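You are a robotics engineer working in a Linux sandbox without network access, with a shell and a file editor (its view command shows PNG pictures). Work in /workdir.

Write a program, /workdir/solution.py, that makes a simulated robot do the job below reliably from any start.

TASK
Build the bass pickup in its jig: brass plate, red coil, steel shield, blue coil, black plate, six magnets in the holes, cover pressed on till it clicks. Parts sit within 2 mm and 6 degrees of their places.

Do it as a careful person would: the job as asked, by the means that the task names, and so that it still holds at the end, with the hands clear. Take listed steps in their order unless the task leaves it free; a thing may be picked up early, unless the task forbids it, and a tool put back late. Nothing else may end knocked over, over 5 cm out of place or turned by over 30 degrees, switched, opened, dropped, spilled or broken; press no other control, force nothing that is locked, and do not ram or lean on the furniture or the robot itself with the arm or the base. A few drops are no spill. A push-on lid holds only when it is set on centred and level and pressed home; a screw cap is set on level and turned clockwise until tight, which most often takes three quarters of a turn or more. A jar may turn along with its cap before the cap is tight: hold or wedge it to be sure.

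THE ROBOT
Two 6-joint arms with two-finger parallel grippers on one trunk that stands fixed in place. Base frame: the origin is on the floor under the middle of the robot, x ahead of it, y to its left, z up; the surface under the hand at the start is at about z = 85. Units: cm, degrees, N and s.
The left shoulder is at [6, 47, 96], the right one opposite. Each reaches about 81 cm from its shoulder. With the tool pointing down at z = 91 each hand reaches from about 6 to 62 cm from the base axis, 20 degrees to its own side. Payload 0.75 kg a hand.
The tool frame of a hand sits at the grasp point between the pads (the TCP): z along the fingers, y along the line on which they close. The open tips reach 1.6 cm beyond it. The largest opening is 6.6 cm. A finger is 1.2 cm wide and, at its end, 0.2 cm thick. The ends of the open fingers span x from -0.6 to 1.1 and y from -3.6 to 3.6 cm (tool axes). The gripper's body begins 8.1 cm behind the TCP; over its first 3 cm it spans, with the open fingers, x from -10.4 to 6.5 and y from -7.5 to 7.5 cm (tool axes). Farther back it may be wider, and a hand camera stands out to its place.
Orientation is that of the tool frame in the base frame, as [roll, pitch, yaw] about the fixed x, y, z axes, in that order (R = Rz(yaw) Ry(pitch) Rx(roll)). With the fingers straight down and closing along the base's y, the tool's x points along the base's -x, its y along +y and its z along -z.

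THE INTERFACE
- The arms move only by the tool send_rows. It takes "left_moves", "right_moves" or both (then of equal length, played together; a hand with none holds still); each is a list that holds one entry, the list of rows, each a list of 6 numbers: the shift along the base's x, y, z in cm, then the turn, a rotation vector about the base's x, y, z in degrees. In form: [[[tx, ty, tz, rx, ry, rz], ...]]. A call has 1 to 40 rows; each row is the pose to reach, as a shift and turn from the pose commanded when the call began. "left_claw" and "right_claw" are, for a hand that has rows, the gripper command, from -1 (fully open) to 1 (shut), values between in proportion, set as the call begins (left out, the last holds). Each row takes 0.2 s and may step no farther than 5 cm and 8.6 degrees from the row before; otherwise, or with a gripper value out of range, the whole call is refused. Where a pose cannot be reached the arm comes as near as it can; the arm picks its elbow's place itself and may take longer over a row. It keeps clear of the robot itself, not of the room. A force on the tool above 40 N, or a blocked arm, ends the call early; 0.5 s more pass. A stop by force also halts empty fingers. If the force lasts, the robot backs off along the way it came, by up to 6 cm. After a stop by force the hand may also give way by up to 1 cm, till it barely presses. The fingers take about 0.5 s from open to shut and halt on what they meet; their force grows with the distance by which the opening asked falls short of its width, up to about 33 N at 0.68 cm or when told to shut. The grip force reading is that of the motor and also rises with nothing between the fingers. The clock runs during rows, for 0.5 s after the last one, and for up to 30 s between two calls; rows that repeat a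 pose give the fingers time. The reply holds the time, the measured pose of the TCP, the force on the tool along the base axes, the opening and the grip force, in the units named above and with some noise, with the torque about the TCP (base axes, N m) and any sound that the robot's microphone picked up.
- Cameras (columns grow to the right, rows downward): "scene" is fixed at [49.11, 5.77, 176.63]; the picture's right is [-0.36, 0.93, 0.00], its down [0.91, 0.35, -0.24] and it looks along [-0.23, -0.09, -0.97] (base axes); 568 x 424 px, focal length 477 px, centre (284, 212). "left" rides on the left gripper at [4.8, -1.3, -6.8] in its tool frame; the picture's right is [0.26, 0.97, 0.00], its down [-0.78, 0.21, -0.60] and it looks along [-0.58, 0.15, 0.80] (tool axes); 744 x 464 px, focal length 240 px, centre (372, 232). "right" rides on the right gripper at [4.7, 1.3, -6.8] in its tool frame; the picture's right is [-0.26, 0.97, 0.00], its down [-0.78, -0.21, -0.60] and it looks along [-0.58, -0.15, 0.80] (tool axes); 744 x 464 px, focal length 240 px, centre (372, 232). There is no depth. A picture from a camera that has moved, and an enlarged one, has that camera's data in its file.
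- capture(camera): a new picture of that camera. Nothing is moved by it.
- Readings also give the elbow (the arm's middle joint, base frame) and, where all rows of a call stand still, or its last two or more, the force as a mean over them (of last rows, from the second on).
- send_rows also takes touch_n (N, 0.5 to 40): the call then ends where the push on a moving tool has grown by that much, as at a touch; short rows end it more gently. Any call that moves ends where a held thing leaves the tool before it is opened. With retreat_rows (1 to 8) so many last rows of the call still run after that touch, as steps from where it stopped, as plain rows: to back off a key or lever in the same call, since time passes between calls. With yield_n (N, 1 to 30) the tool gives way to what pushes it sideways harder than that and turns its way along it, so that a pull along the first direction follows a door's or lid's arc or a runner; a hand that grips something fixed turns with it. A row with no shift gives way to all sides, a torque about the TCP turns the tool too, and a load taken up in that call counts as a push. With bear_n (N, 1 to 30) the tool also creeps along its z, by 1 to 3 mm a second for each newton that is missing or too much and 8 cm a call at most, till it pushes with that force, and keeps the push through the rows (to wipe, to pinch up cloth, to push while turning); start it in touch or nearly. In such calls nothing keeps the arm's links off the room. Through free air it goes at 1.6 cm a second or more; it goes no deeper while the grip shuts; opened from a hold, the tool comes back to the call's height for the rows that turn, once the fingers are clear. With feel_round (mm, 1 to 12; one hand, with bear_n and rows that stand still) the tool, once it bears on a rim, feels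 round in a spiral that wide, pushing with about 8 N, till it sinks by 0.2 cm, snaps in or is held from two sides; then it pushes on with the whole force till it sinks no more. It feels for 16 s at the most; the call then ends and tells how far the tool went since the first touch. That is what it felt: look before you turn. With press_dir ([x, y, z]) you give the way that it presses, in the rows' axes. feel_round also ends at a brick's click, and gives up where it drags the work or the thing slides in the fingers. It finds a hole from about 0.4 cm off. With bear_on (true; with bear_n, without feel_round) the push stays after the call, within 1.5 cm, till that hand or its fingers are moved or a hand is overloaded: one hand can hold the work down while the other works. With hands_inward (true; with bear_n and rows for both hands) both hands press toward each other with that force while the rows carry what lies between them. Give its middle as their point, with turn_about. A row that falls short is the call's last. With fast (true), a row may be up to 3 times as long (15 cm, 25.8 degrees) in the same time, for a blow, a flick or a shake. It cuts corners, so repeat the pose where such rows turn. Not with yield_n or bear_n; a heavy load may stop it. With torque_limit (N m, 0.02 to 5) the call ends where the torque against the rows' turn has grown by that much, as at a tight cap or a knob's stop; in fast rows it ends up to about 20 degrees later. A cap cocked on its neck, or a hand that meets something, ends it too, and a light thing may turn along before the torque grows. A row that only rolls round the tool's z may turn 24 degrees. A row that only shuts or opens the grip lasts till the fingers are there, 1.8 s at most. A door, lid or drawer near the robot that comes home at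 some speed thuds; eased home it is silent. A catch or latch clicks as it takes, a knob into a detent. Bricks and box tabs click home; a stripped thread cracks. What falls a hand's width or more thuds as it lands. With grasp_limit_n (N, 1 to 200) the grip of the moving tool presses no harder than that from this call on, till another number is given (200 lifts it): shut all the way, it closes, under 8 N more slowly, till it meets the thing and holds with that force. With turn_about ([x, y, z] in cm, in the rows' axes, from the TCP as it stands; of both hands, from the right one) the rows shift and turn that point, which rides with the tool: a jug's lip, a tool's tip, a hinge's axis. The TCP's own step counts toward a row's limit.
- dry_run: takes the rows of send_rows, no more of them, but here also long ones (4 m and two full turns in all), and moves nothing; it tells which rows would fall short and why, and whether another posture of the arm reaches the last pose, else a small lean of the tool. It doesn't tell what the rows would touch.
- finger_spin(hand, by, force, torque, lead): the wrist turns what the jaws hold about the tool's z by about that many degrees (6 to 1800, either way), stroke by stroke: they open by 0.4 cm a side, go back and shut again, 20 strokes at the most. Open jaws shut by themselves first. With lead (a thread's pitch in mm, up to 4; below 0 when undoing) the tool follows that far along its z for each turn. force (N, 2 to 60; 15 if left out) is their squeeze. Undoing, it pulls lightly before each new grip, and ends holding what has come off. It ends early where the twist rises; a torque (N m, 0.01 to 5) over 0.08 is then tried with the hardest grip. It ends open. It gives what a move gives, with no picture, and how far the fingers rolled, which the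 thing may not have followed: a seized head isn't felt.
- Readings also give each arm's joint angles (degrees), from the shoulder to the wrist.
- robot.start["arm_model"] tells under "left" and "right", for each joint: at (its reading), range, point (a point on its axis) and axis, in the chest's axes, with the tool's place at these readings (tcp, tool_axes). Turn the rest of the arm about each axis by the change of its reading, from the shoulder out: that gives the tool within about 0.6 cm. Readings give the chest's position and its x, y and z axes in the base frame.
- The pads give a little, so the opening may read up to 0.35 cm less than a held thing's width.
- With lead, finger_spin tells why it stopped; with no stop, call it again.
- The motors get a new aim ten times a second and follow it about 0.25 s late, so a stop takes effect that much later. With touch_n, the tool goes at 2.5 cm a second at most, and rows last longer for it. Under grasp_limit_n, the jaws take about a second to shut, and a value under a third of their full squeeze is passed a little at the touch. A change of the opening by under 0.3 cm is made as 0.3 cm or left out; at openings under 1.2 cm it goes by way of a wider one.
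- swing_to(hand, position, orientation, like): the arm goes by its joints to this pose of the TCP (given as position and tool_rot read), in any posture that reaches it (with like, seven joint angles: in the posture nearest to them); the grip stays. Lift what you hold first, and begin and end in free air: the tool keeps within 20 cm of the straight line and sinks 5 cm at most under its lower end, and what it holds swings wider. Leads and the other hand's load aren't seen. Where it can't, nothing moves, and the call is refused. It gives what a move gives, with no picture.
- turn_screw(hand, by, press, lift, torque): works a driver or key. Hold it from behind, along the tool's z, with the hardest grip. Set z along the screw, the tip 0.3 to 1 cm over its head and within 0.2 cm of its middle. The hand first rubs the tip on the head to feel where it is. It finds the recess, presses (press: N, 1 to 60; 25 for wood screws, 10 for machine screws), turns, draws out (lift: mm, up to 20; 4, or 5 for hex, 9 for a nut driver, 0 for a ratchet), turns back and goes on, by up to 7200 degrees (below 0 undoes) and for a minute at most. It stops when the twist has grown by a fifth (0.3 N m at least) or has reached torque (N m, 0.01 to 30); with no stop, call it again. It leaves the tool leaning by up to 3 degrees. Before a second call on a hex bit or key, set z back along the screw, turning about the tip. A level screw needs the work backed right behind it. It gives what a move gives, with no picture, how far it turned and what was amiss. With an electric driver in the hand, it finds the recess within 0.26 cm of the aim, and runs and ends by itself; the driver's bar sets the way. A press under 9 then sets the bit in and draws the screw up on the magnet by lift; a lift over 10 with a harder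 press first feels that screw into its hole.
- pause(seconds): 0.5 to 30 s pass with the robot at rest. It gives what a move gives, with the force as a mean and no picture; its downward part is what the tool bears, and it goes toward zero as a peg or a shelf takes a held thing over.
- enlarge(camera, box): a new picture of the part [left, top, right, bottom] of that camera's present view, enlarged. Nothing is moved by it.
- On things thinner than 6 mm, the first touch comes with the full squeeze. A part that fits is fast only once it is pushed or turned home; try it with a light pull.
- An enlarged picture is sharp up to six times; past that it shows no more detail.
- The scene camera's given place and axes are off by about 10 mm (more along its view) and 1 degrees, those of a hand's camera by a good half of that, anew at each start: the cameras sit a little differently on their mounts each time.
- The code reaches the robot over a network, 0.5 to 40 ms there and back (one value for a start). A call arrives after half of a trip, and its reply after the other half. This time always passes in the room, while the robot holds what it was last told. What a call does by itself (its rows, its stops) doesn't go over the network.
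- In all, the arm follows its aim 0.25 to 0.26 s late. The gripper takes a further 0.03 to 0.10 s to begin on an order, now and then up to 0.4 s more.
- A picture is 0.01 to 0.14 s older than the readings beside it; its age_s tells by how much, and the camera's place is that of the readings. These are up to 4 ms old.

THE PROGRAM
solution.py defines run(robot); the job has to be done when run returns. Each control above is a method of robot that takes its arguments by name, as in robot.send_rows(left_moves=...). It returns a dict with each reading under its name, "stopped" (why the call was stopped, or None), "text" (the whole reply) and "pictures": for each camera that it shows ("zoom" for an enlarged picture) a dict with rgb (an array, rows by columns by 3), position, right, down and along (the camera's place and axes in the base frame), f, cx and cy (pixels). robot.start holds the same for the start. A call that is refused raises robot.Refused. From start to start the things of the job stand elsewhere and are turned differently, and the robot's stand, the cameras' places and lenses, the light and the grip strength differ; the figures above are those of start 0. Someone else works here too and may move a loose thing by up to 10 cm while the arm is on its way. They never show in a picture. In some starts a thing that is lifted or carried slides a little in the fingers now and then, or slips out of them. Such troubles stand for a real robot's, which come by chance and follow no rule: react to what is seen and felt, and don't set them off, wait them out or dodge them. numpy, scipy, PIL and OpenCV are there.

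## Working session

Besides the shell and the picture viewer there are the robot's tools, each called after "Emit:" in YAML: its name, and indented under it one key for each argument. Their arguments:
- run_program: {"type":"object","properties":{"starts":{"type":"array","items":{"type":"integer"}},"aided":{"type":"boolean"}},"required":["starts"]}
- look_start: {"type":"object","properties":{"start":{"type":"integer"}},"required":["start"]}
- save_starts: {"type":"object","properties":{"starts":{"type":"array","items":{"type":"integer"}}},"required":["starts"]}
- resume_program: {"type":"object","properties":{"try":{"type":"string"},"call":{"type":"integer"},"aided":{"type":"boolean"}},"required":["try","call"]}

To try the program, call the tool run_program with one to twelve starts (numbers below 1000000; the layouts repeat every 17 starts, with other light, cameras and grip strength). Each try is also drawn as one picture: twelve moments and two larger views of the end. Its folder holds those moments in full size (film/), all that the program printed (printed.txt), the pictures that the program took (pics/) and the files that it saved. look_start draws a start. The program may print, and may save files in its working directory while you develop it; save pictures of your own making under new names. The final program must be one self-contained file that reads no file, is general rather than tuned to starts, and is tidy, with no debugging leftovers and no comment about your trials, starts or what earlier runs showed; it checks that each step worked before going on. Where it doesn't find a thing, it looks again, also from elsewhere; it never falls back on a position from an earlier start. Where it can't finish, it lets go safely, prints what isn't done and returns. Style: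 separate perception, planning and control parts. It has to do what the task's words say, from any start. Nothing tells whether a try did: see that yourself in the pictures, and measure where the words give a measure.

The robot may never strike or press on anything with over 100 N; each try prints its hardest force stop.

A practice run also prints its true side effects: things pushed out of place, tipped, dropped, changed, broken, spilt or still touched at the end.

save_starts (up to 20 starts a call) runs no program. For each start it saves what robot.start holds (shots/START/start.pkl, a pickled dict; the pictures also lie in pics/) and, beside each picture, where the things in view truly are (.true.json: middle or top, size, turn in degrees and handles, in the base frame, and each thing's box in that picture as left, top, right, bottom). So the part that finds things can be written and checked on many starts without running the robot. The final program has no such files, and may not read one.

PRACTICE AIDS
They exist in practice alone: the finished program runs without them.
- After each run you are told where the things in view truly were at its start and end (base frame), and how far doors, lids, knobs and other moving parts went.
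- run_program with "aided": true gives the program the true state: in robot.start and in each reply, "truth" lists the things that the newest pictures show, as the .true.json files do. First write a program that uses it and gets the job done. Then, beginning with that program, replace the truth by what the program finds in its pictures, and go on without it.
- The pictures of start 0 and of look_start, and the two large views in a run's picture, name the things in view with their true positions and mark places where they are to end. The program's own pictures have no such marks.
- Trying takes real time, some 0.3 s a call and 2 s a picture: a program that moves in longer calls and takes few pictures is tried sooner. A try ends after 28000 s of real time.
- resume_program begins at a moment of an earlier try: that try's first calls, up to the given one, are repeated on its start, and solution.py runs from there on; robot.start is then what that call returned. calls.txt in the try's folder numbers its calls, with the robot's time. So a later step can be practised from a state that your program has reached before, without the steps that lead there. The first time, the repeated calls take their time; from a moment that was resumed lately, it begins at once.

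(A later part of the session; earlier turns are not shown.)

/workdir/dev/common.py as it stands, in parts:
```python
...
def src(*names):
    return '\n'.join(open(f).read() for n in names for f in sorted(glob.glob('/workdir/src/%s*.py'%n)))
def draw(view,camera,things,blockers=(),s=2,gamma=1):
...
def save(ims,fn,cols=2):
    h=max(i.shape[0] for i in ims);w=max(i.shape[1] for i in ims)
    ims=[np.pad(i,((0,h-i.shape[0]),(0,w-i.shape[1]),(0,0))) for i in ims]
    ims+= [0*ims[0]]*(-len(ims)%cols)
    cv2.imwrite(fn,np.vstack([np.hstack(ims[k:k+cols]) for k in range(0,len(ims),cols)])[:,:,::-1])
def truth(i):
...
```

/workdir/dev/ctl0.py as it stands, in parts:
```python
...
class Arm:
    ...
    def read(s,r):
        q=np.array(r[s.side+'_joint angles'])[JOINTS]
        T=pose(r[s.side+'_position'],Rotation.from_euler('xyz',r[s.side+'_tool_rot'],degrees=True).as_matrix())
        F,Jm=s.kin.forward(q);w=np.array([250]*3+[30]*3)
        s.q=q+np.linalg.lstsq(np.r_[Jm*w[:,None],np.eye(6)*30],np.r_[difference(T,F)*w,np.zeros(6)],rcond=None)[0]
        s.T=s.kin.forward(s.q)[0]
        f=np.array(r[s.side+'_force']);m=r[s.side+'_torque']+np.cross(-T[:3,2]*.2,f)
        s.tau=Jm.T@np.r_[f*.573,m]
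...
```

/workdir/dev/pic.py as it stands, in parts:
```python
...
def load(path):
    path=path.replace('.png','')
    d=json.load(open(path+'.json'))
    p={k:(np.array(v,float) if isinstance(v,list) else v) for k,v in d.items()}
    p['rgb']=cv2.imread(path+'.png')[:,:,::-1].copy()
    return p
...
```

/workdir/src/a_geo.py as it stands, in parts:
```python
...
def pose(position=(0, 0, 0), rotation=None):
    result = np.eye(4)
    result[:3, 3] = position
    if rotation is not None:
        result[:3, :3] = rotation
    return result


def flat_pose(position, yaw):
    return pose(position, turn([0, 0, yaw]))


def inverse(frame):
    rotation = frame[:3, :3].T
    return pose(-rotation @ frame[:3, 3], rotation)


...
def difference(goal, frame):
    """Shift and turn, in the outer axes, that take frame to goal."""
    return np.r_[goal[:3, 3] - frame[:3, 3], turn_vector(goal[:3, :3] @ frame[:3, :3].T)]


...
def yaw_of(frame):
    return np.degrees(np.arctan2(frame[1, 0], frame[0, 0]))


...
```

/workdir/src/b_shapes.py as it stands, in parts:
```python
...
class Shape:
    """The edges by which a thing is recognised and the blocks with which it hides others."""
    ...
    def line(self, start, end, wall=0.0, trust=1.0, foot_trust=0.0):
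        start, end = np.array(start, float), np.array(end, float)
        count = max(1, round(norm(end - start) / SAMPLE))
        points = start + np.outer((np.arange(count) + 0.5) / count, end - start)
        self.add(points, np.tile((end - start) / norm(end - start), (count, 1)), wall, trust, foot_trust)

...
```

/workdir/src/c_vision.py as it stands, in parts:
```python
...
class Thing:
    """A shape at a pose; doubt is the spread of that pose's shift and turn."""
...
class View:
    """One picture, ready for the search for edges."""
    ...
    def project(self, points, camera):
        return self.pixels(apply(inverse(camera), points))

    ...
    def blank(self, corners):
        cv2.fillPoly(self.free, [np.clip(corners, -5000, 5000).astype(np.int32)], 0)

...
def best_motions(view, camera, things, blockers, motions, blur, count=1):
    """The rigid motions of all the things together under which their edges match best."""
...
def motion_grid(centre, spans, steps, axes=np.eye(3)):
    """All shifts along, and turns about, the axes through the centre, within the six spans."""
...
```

View /workdir/start0/pics/000_scene.png

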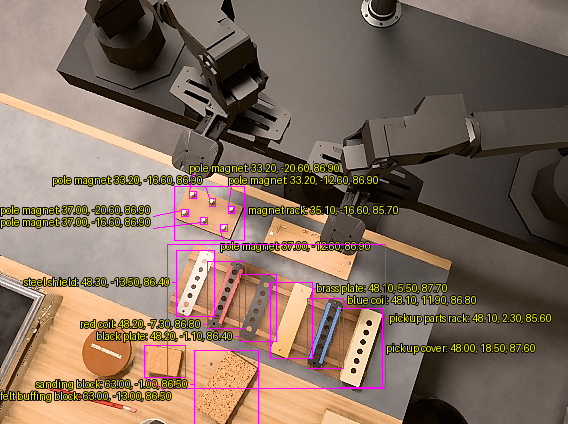

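```bash
cd /workdir && cat dev/mont.py && cat > dev/ls5.py <<'E'
exec(open('dev/common.py').read());exec(src('a','b','c'))
np.set_printoptions(precision=2,suppress=True,linewidth=200)
P=pickle.load(open('runs/005_start0/pics.pkl','rb'))
for i,p in enumerate(P):
    T=p['T'];print(i,p['side'],p['tag'],T[:3,3],Rotation.from_matrix(T[:3,:3]).as_euler('xyz',degrees=True),round(p['f']),p['opening'])
save([P[i]['rgb'] for i in (0,6,9,37,38,44)],'dev/a.png')
E
python dev/ls5.py
```

```text
import sys
from PIL import Image, ImageDraw
def mont(files,out,cols=2,scale=1.0):
    ims=[Image.open(f).convert('RGB') for f in files]
    w=max(i.width for i in ims);h=max(i.height for i in ims)
    rows=(len(ims)+cols-1)//cols
    W=Image.new('RGB',(w*cols,h*rows))
    for j,(im,f) in enumerate(zip(ims,files)):
        ImageDraw.Draw(im).text((3,3),f.split('/')[-1],fill=(0,255,0))
        W.paste(im,((j%cols)*w,(j//cols)*h))
    if scale!=1: W=W.resize((int(W.width*scale),int(W.height*scale)),Image.LANCZOS)
    W.save(out)
if __name__=='__main__':
    mont(sys.argv[4:],sys.argv[1],int(sys.argv[2]),float(sys.argv[3]))
0 right finger [ 33.74 -34.33  97.92] [ 179.62   -1.04 -179.74] 240 5.02
1 right finger [ 33.71 -34.34  97.87] [ 179.64   -1.09 -179.73] 240 3.31
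2 right finger [ 33.67 -34.38  97.85] [ 179.72   -1.18 -179.74] 240 2.58
3 right finger [ 33.64 -34.39  97.85] [ 179.74   -1.27 -179.74] 240 1.29
4 right finger [ 33.62 -34.39  97.73] [ 179.73   -1.22 -179.73] 240 0.0
5 right finger [ 33.58 -34.41  97.73] [ 179.79   -1.36 -179.73] 240 6.61
6 right jig [34.05  4.5  98.64] [178.29  23.77 -90.59] 240 6.61
7 right jig [34.16  4.27 94.15] [178.9   24.29 -90.  ] 240 6.61
8 right jig [34.28  4.25 91.91] [179.32  24.31 -89.91] 240 3.31
9 right jigz [34.28  4.25 91.91] [179.32  24.31 -89.91] 480 3.31
10 right jig [34.41  4.16 92.18] [179.36  24.12 -90.03] 240 3.31
11 right jig [34.56  4.52 92.45] [179.9   24.76 -91.2 ] 240 3.31
12 right jig [33.92  4.07 91.5 ] [179.67  24.06 -90.48] 240 3.31
13 right jig [34.46  4.45 92.11] [179.59  24.29 -88.81] 240 3.31
14 right jig [34.82  4.14 91.4 ] [179.47  24.19 -91.02] 240 3.31
15 right jig [34.24  4.12 91.73] [179.31  24.5  -89.81] 240 3.31
16 right jig [34.26  4.31 92.39] [179.14  24.12 -88.78] 240 3.31
17 right jig [34.51  4.34 92.  ] [178.7   25.18 -90.41] 240 3.31
18 right jig [35.47  5.12 92.49] [179.57  25.08 -91.17] 240 3.31
19 right jig [34.27  4.39 91.9 ] [179.97  23.74 -89.49] 240 3.31
20 right jig [34.13  4.1  92.13] [179.55  24.65 -90.7 ] 240 3.31
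21 right jig [34.71  4.47 92.23] [179.51  24.78 -91.69] 240 3.31
22 right jig [35.02  4.09 93.2 ] [179.16  24.48 -91.4 ] 240 3.31
23 right jig [34.33  4.58 92.33] [-179.6    24.72  -90.31] 240 3.31
24 right jig [34.14  4.28 92.15] [178.83  24.16 -89.34] 240 3.31
25 right jig [34.23  4.32 91.78] [179.16  24.3  -90.62] 240 3.31
26 right jig [34.34  3.77 91.21] [179.19  24.36 -90.9 ] 240 3.31
27 right jig [34.56  4.19 92.6 ] [179.63  24.78 -90.89] 240 3.31
28 right jig [34.11  4.28 92.16] [179.75  24.7  -89.92] 240 3.31
29 right jig [34.54  4.32 93.02] [179.4   25.59 -89.52] 240 3.31
30 right jig [34.86  4.65 92.41] [-179.7    25.03  -91.07] 240 3.31
31 right jig [34.15  4.21 91.87] [179.56  23.89 -90.92] 240 3.31
32 right jig [32.81  3.22 93.87] [-179.86   16.14 -134.6 ] 240 3.31
33 right jig [32.79  3.03 93.4 ] [ 179.89   24.93 -134.59] 240 3.31
34 right jig [32.93  3.08 93.86] [ 179.76   26.29 -179.89] 240 3.31
35 right jig [33.01  2.99 93.67] [178.    29.44 -60.32] 240 3.31
36 right jig [32.91  2.88 93.93] [179.29  34.96 -89.88] 240 3.31
37 right all [35.07 -9.9  99.17] [ 179.33   16.31 -179.9 ] 240 6.61
38 right mag [ 35.15 -16.74  95.82] [-179.95    0.4   179.86] 240 6.61
39 right mag [ 35.05 -16.67  93.96] [ 179.84   20.29 -179.8 ] 240 6.61
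40 right mag [ 35.12 -16.55  92.87] [ 179.32   14.52 -134.82] 240 6.61
41 right mag [ 34.96 -16.81  92.74] [178.27  14.15 -90.52] 240 6.61
42 right mag [ 35.2  -16.58  92.18] [ 179.86    0.08 -135.21] 240 6.61
43 right magz [ 35.2  -16.58  92.18] [ 179.86    0.08 -135.21] 480 6.61
44 right rack [ 45.95 -13.31  95.28] [-179.9    25.33 -179.38] 240 6.61
45 right rack [ 46.7  -13.55  91.35] [-179.51   25.05 -179.44] 240 6.61
46 right rackz [ 46.7  -13.55  91.35] [-179.51   25.05 -179.44] 480 6.61
47 right rack [45.94 -7.31 95.71] [-179.68   24.97 -179.89] 240 6.61
48 right rack [46.75 -7.52 91.25] [-179.4    24.71 -179.7 ] 240 6.61
49 right rackz [46.75 -7.52 91.25] [-179.4    24.71 -179.7 ] 480 6.61
50 right rack [45.84 -0.9  95.35] [-179.75   24.7  -179.89] 240 6.61
51 right rack [46.75 -1.21 91.34] [-179.53   24.6  -179.96] 240 6.61
52 right rackz [46.75 -1.21 91.34] [-179.53   24.6  -179.96] 480 6.61
53 left rack [45.69 18.55 96.81] [179.88  19.63 179.53] 240 6.61
54 left rack [46.55 18.88 92.12] [179.63  24.15 179.33] 240 6.61
55 left rackz [46.55 18.88 92.12] [179.63  24.15 179.33] 480 6.61
56 left rack [45.75 11.87 96.29] [179.61  19.82 179.91] 240 6.61
57 left rack [46.76 11.86 91.98] [179.25  24.5  179.58] 240 6.61
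58 left rackz [46.76 11.86 91.98] [179.25  24.5  179.58] 480 6.61
59 left rack [46.05  5.5  96.69] [179.54  19.95 179.79] 240 6.61
60 left rack [46.88  5.55 92.18] [179.31  24.29 179.77] 240 6.61
61 left rackz [46.88  5.55 92.18] [179.31  24.29 179.77] 480 6.61
62 left jig [34.09  4.46 96.49] [ 179.29    9.61 -179.97] 240 6.61
63 left jig [34.31  4.38 93.3 ] [-179.38   13.43  134.89] 240 6.61
64 left jig [34.52  4.17 95.93] [-178.61   24.27   90.04] 240 6.61
65 left jig [34.31  4.51 91.83] [-178.69   24.15   90.09] 240 6.61
66 left jig [34.44  4.15 92.11] [-179.6    15.12   89.89] 240 6.61
67 left jig [34.46  4.94 92.15] [179.96  15.39  90.8 ] 240 6.61
68 left jig [34.15  4.5  92.31] [-179.85   15.19   90.58] 240 6.61
69 left jig [34.42  4.2  91.82] [179.79  14.17  89.99] 240 6.61
70 left jig [34.37  4.29 92.29] [-179.22   14.82   89.78] 240 6.61
71 left jig [34.34  4.55 91.27] [-179.03   14.44   88.67] 240 6.61
72 left jig [34.33  4.26 92.56] [-179.14   14.94   89.77] 240 6.61
73 left jig [34.72  4.5  92.32] [-179.89   14.83   90.17] 240 6.61
74 left jig [34.41  4.18 91.69] [-179.63   13.55   90.87] 240 6.61
75 left jig [34.1   3.71 92.74] [179.93  14.97  89.57] 240 6.61
76 left jig [34.29  4.75 92.27] [-179.03   13.54   89.68] 240 6.61
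77 left other [ 38.12  -7.93 102.59] [-179.53   49.42   90.42] 240 6.61
78 left otherz [ 38.12  -7.93 102.59] [-179.53   49.42   90.42] 695 6.61
```

View /workdir/dev/a.png

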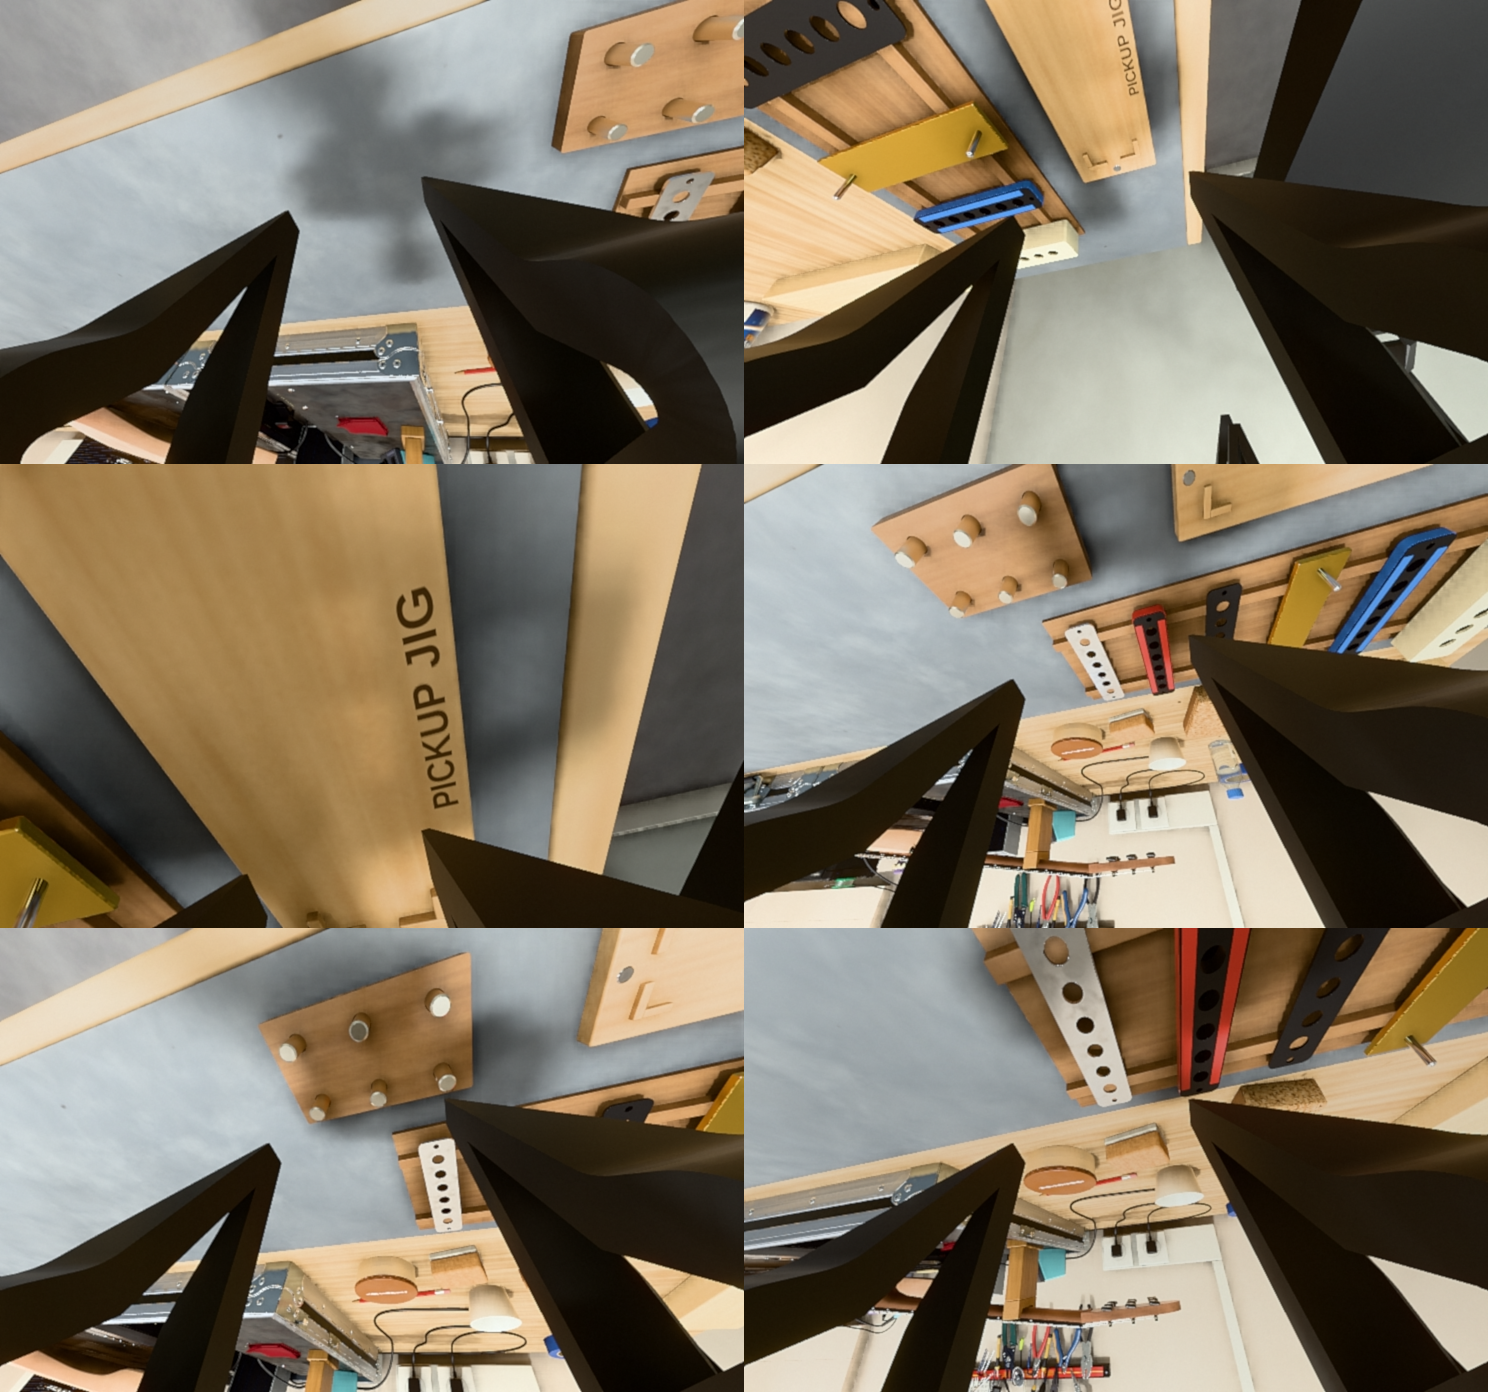

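```bash
cd /workdir && python - <<'E'
import pickle,numpy as np
d=pickle.load(open('shots/0/start.pkl','rb'))
print(d.keys())
for s in ('left','right'):
    print(d['arm_model'][s])
print(open('shots/0/pics/000_scene.true.json').read()[:3000])
E
cat runs/005_start0/printed.txt | tail -30; ls runs/005_start0 runs/005_start0/film
```

```text
dict_keys(['stopped', 'text', 'time', 'left_position', 'left_tool_rot', 'left_force', 'left_torque', 'left_opening', 'left_grasp_force', 'left_joint angles', 'left_elbow', 'right_position', 'right_tool_rot', 'right_force', 'right_torque', 'right_opening', 'right_grasp_force', 'right_joint angles', 'right_elbow', 'chest position', 'chest axes', 'pictures', 'arm_model'])
{'at': [60.73, 18.51, 0.0, 64.28, -0.08, 97.83, 60.7], 'range': [[-175.0, 175.0], [-104.0, 70.0], [0.0, 0.0], [2.0, 178.0], [-175.0, 175.0], [-105.0, 126.0], [-175.0, 175.0]], 'point': [[6.0, 47.0, -4.81], [6.0, 47.0, 0.0], [6.0, 47.0, 0.0], [13.42, 33.77, 26.56], [23.12, 16.46, 29.07], [27.97, 7.8, 30.32], [27.93, 7.91, 19.85]], 'axis': [[0.0, 0.0, -1.0], [0.8723, 0.4889, 0.0], [0.0, 0.0, 0.0], [0.8723, 0.4889, 0.0], [-0.4851, 0.8654, -0.1255], [0.8722, 0.4891, 0.0014], [0.0041, -0.0101, 0.9999]], 'slides': [False, False, False, False, False, False, False], 'tcp': [27.89, 8.01, 10.35], 'tool_axes': [[-1.0, -0.0005, 0.0033], [-0.0005, 0.9999, 0.0101], [-0.0033, 0.0101, -0.9999]]}
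{'at': [59.72, 11.5, 0.0, 64.53, 0.24, 104.49, 59.72], 'range': [[-175.0, 175.0], [-104.0, 70.0], [0.0, 0.0], [2.0, 178.0], [-175.0, 175.0], [-105.0, 126.0], [-175.0, 175.0]], 'point': [[6.0, -47.0, -4.81], [6.0, -47.0, 0.0], [6.0, -47.0, 0.0], [11.96, -36.8, 28.21], [21.74, -20.04, 33.04], [26.64, -11.66, 35.46], [26.55, -11.72, 24.98]], 'axis': [[0.0, 0.0, 1.0], [-0.8636, 0.5042, 0.0], [0.0, 0.0, 0.0], [-0.8636, 0.5042, 0.0], [0.4893, 0.838, 0.2415], [-0.8641, 0.5033, 0.004], [-0.008, -0.0057, -1.0]], 'slides': [False, False, False, False, False, False, False], 'tcp': [26.48, -11.77, 15.48], 'tool_axes': [[-1.0, -0.0002, 0.0072], [-0.0002, 1.0, -0.0057], [-0.0072, -0.0057, -1.0]]}
{"time_s": 0.0, "things": [{"name": "brass plate", "centre": [48.1, 5.5, 87.7], "size": [13.2, 3.4, 2.9], "yaw": 1.0, "tilt": 0, "foot_top_z": [86.3, 89.2], "box": [270, 282, 312, 358]}, {"name": "red coil", "centre": [48.2, -7.3, 86.8], "size": [12.2, 2.7, 1.0], "yaw": 1.0, "tilt": 0, "foot_top_z": [86.3, 87.3], "box": [207, 261, 245, 328]}, {"name": "steel shield", "centre": [48.3, -13.5, 86.4], "size": [12.2, 2.7, 0.2], "yaw": 1.0, "tilt": 0, "foot_top_z": [86.3, 86.5], "box": [176, 250, 214, 316]}, {"name": "blue coil", "centre": [48.1, 11.9, 86.8], "size": [12.2, 2.7, 1.0], "yaw": 1.0, "tilt": 0, "foot_top_z": [86.3, 87.3], "box": [307, 298, 343, 368]}, {"name": "black plate", "centre": [48.2, -1.1, 86.4], "size": [12.2, 2.7, 0.2], "yaw": 1.0, "tilt": 0, "foot_top_z": [86.3, 86.5], "box": [239, 274, 276, 341]}, {"name": "pole magnet", "centre": [33.2, -12.6, 86.9], "size": [1.0, 1.0, 2.8], "yaw": -90.0, "tilt": 0, "foot_top_z": [85.5, 88.3], "box": [228, 206, 234, 213]}, {"name": "pole magnet", "centre": [33.2, -16.6, 86.9], "size": [1.0, 1.0, 2.8], "yaw": -90.0, "tilt": 0, "foot_top_z":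 [85.5, 88.3], "box": [209, 198, 215, 206]}, {"name": "pole magnet", "centre": [33.2, -20.6, 86.9], "size": [1.0, 1.0, 2.8], "yaw": -90.0, "tilt": 0, "foot_top_z": [85.5, 88.3], "box": [189, 191, 196, 198]}, {"name": "pole magnet", "centre": [37.0, -12.6, 86.9], "size": [1.0, 1.0, 2.8], "yaw": -90.0, "tilt": 0, "foot_top_z": [85.5, 88.3], "box": [220, 224, 227, 231]}, {"name": "pole magnet", "centre": [37.0, -16.6, 86.9], "size": [1.0, 1.0, 2.8], "yaw": -90.0, "tilt": 0, "foot_top_z": [85.5, 88.3], "box": [200, 217, 207, 224]}, {"name": "pole magnet", "centre": [37.0, -20.6, 86.9], "size": [1.0, 1.0, 2.8], "yaw": -90.0, "tilt": 0, "foot_top_z": [85.5, 88.3], "box": [181, 209, 188, 216]}, {"name": "pickup cover", "centre": [48.0, 18.5, 87.6], "size": [13.0, 3.4, 2.7], "yaw": 1.0, "tilt": 0, "foot_top_z": [86.3, 89.0], "box": [339, 308, 382, 387]}, {"name": "magnet rack", "centre": [35.1, -16.6, 85.7], "size": [11.6, 6.8, 1.4], "yaw": -90.0, "tilt": 0, "foot_top_z": [85.0, 86.4], "box": [174, 186, 244, 240]}, {"name": "pickup parts rack", "centre": [48.1, 2.3, 85.6], "size": [38.0, 13.6, 1.3], "yaw": -89.0, "tilt": 0, "foot_top_z": [85.0, 86.3], "box": [167, 244, 385, 388]}, {"name": "sanding block", "centre": [63.0, -1.0, 86.5], "size": [11.0, 6.2, 3.0], "yaw": -10.0, "tilt": 0, "foot_top_z": [85.0, 88.0], "box": [194, 350, 258, 424]}, {"name": "felt buffing block", "centre": [63.0, -13.0, 86.5], "size": [6.0, 4.5, 3.0], "yaw": -78.0, "tilt": 0, "foot_top_z": [85.0, 88.0], "box": [144, 345, 185, 377]}]}
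real 183.69247817993164
runs/005_start0:
calls.txt
film
film.png
log.pkl
pics
pics.pkl
printed.txt
solution.py

runs/005_start0/film:
00_0s.png
01_13s.png
02_26s.png
03_37s.png
04_49s.png
05_63s.png
06_82s.png
07_95s.png
08_108s.png
09_124s.png
10_139s.png
11_147s.png
```

```bash
cd /workdir && cat >> src/b_shapes.py <<'E'


def finger_shape(opening):
    """The edges of both fingers that a hand camera sees against the bench, in the tool frame."""
    shape = Shape(0, 0, 0)
    for side in (-1, 1):
        place = np.array([[0.714, 0.018, 1.6], [-0.25, 0.018, 1.6], [-1.136, 0.263, -0.9],
                          [0.714, 0.233, 1.6], [1.238, 1.294, -0.9]]) + [0, opening / 2, 0]
        place[:, 1] *= side
        for start, end, first, last in ((0, 1, 0.1, 0.9), (1, 2, 0.05, 1.4), (3, 4, 0.05, 0.85)):
            shape.line(*(place[start] + share * (place[end] - place[start]) for share in (first, last)))
    return shape


def finger_hulls(opening):
    """For each finger, the corners of two solids that together enclose it, in the tool frame."""
    sections = [(1.66, -0.33, 0.79, -0.04, 0.3), (-0.9, -1.24, 1.33, 0.17, 1.4),
                (-2.2, -1.72, 1.62, 0.28, 2.0), (-5.0, -2.8, 2.9, 0.3, 5.5)]
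    return [np.array([[x, side * (opening / 2 + y), z] for z, *spans in sections[first:first + count]
                      for x in spans[:2] for y in spans[2:]])
            for side in (-1, 1) for first, count in ((0, 3), (2, 2))]
E
cat > dev/t1.py <<'E'
exec(open('dev/common.py').read());exec(src('a','b','c'))
np.set_printoptions(precision=2,suppress=True,linewidth=200)
P=pickle.load(open('runs/005_start0/pics.pkl','rb'))
cams=pickle.load(open('dev/cams.pkl','rb'))
ims=[]
for i in (0,1,3,5):
    p=P[i];v=View(p);m=cams[(0,'right')]
    im=(255*(v.rgb/255.)**.55).astype(np.uint8).copy()
    for h in finger_hulls(p['opening']):
        px=v.project(h,m);cv2.polylines(im,[cv2.convexHull(px.astype(np.int32))],True,(255,0,0))
    ims.append(im)
save(ims,'dev/a.png')
E
python dev/t1.py
```

```text
(no output)
```

View /workdir/dev/a.png

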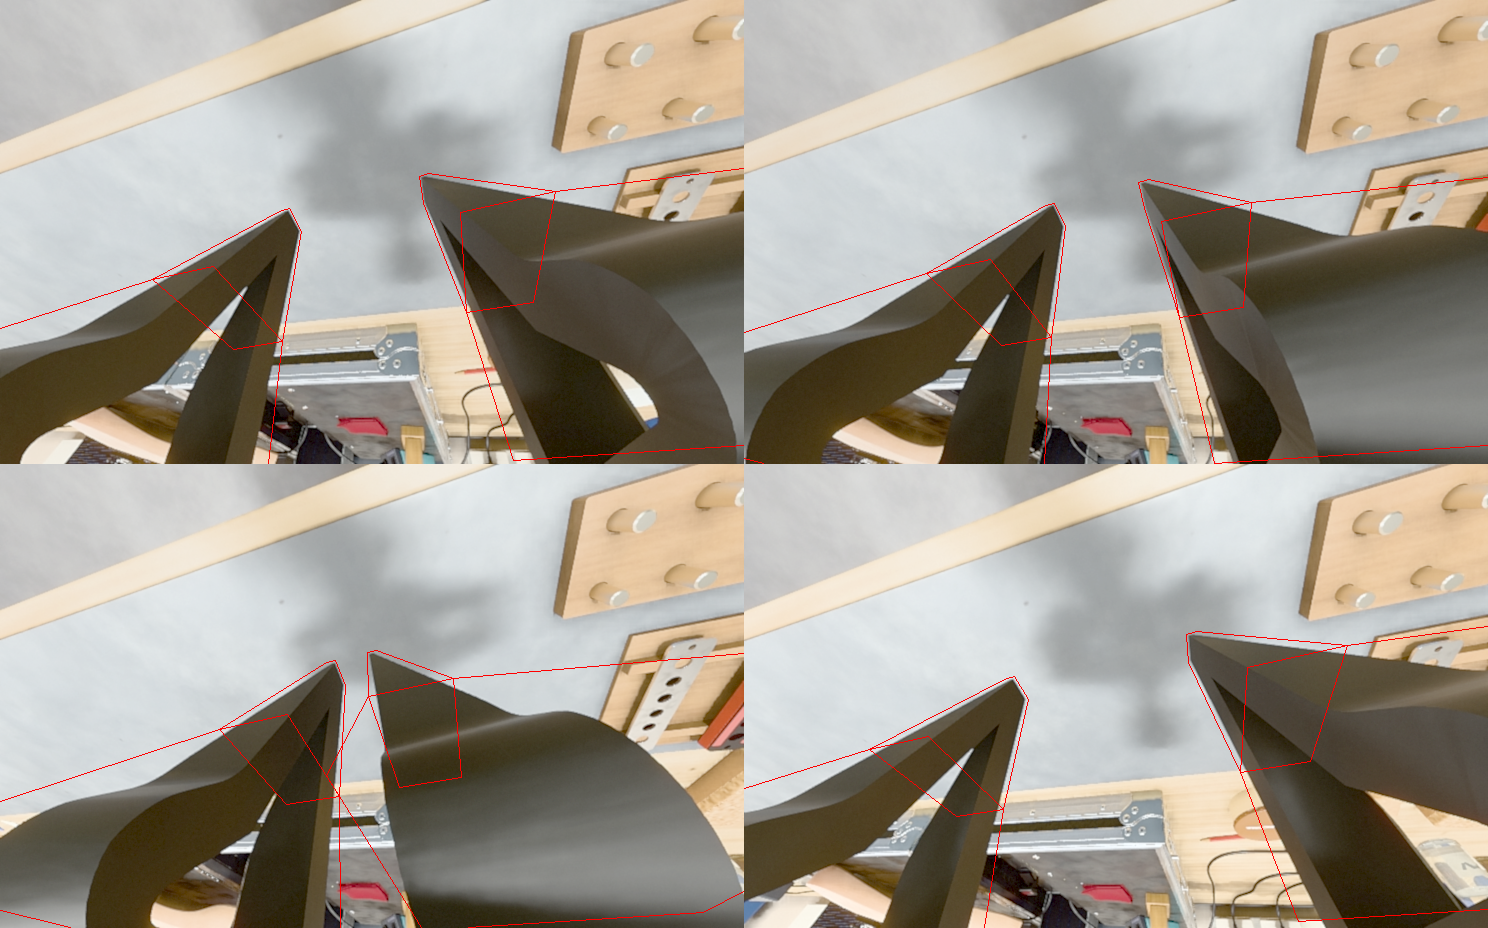

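```bash
cd /workdir && sed -i 's/(-2.2, -1.72, 1.62, 0.28, 2.0), (-5.0, -2.8, 2.9, 0.3, 5.5)\]/(-2.2, -1.72, 1.55, 0.28, 1.95), (-5.5, -3.0, 2.3, 0.3, 5.8)]/' src/b_shapes.py && cat > dev/t2.py <<'E'
exec(open('dev/common.py').read());exec(src('a','b','c'))
np.set_printoptions(precision=2,suppress=True,linewidth=200)
P=pickle.load(open('runs/005_start0/pics.pkl','rb'))
def nominal(side):
    s=1 if side=='right' else -1
    R=np.array([[-0.2556*s,0.9667,0],[-0.7760,-0.2052*s,-0.5965],[-0.5766,-0.1525*s,0.8026]]).T
    return pose([4.8,1.3*s,-6.8],Rotation.from_matrix(R).as_matrix())
def mount(side,idx):
    c=nominal(side);vs=[View(P[i]) for i in idx];op=P[idx[0]]['opening']
    t=Thing('f',np.eye(4),shape=finger_shape(op))
    res=[]
    for v in vs:
        m=best_motions(v,c,[t],[],motion_grid(np.zeros(3),[1.3,1.3,1.6,0,0,0],[.1,.1,.2,1,1,1],c[:3,:3]),2)[0]
        c1=fit(vs,inverse(m)@c,[.3,.3,.3,.5,.5,.5],[t]);res.append((t.support,c1));print(side,t.support,difference(c1,c))
    return max(res,key=lambda r:r[0])[1]
M={'right':mount('right',[5,6,37,38]),'left':mount('left',[53,56,62,63])}
pickle.dump(M,open('dev/m0.pkl','wb'))
W=truth(0)+[Thing('jig',flat_pose([34.4,4.3,85],-89),(.5,.5,0,0,0,1))]
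def prep(p):
    v=View(p)
    for h in finger_hulls(p['opening']): v.blank(cv2.convexHull(v.project(h,M[p['side']]).astype(np.float32)))
    return v
ims=[];out={}
for i in [37,38,39,40,44,47,6,53,56,62,63,64]:
    p=P[i];v=prep(p);cam=p['T']@M[p['side']];t0=time.time()
    ms=best_motions(v,cam,W,[],motion_grid(cam[:3,3],[1.5,1.5,1,6,6,6],[.75,.75,1,1.5,1.5,1.5]),5,3)
    best=None
    for m in ms:
        Wc=[Thing(t.name,t.frame,t.doubt) for t in W]
        c=fit([v],inverse(m)@cam,[1,1,1,3,3,3],Wc,reaches=(10,7,5,4,2.5,2,1.5))
        sc=sum(t.seen*t.support for t in Wc)/sum(t.seen for t in Wc)
        if best is None or sc>best[0]: best=(sc,c,Wc)
    sc,c,Wc=best
    print(i,'%.2f'%sc,difference(c@inverse(M[p['side']]),p['T']),Wc[-1].frame[:2,3],'%.1f'%yaw_of(Wc[-1].frame),'%.1fs'%(time.time()-t0))
    ims.append(draw(v,c,Wc,s=1))
save(ims[:6],'dev/a.png');save(ims[6:],'dev/b.png')
E
python dev/t2.py
```

```text
right 0.9802839935780588 [-0.34  0.46  0.61 -0.15  0.26  0.31]
right 0.9802839935780651 [-0.34  0.46  0.61 -0.15  0.26  0.31]
right 0.9803090685608634 [-0.34  0.46  0.61 -0.15  0.26  0.31]
right 0.9802839935780835 [-0.34  0.46  0.61 -0.15  0.26  0.31]
left 0.9760602921349576 [ 0.47 -0.47  0.05  0.19  0.07 -0.22]
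left 0.9760602921349621 [ 0.47 -0.47  0.05  0.19  0.07 -0.22]
left 0.9760602921349661 [ 0.47 -0.47  0.05  0.19  0.07 -0.22]
left 0.9760667336745836 [ 0.47 -0.47  0.05  0.18  0.06 -0.22]
37 0.45 [ 0.38 -0.92  0.43  1.03 -2.55  1.36] [34.46  4.82] -89.1 1.9s
38 0.78 [ 0.4   0.   -0.18 -4.09 -2.84 -0.5 ] [34.67  4.15] -89.7 1.5s
39 0.77 [ 0.44  0.46  0.11 -2.51 -3.19  0.18] [34.75  4.19] -89.6 1.9s
40 0.80 [ 0.23  0.08 -0.32 -3.43 -2.03  0.29] [34.4  4.3] -89.0 1.9s
44 0.71 [ 0.4   0.5   0.16 -2.57 -2.52 -0.12] [34.4  4.3] -89.0 1.8s
47 0.71 [ 0.26  0.47  0.13 -2.24 -3.16 -0.72] [34.4  4.3] -89.0 1.9s
6 0.76 [ 0.1  -0.01 -1.26 -3.37 -3.26 -1.03] [34.75  4.05] -89.5 1.5s
53 0.72 [-0.2  -0.3  -0.01 -0.84  0.18 -0.98] [34.4  4.3] -89.0 1.8s
56 0.76 [-0.27 -0.29 -0.04 -0.67 -0.07 -1.16] [34.4  4.3] -89.0 2.1s
62 0.73 [-0.47 -0.46 -0.05 -0.75 -0.13 -1.01] [34.64  4.14] -89.8 1.9s
63 0.54 [-0.51 -0.03 -0.51 -1.66 -2.73 -1.45] [34.63  3.99] -90.1 1.9s
64 0.70 [-0.22 -0.19 -0.03 -1.18 -0.91 -0.61] [34.67  5.01] -89.9 1.8s
```

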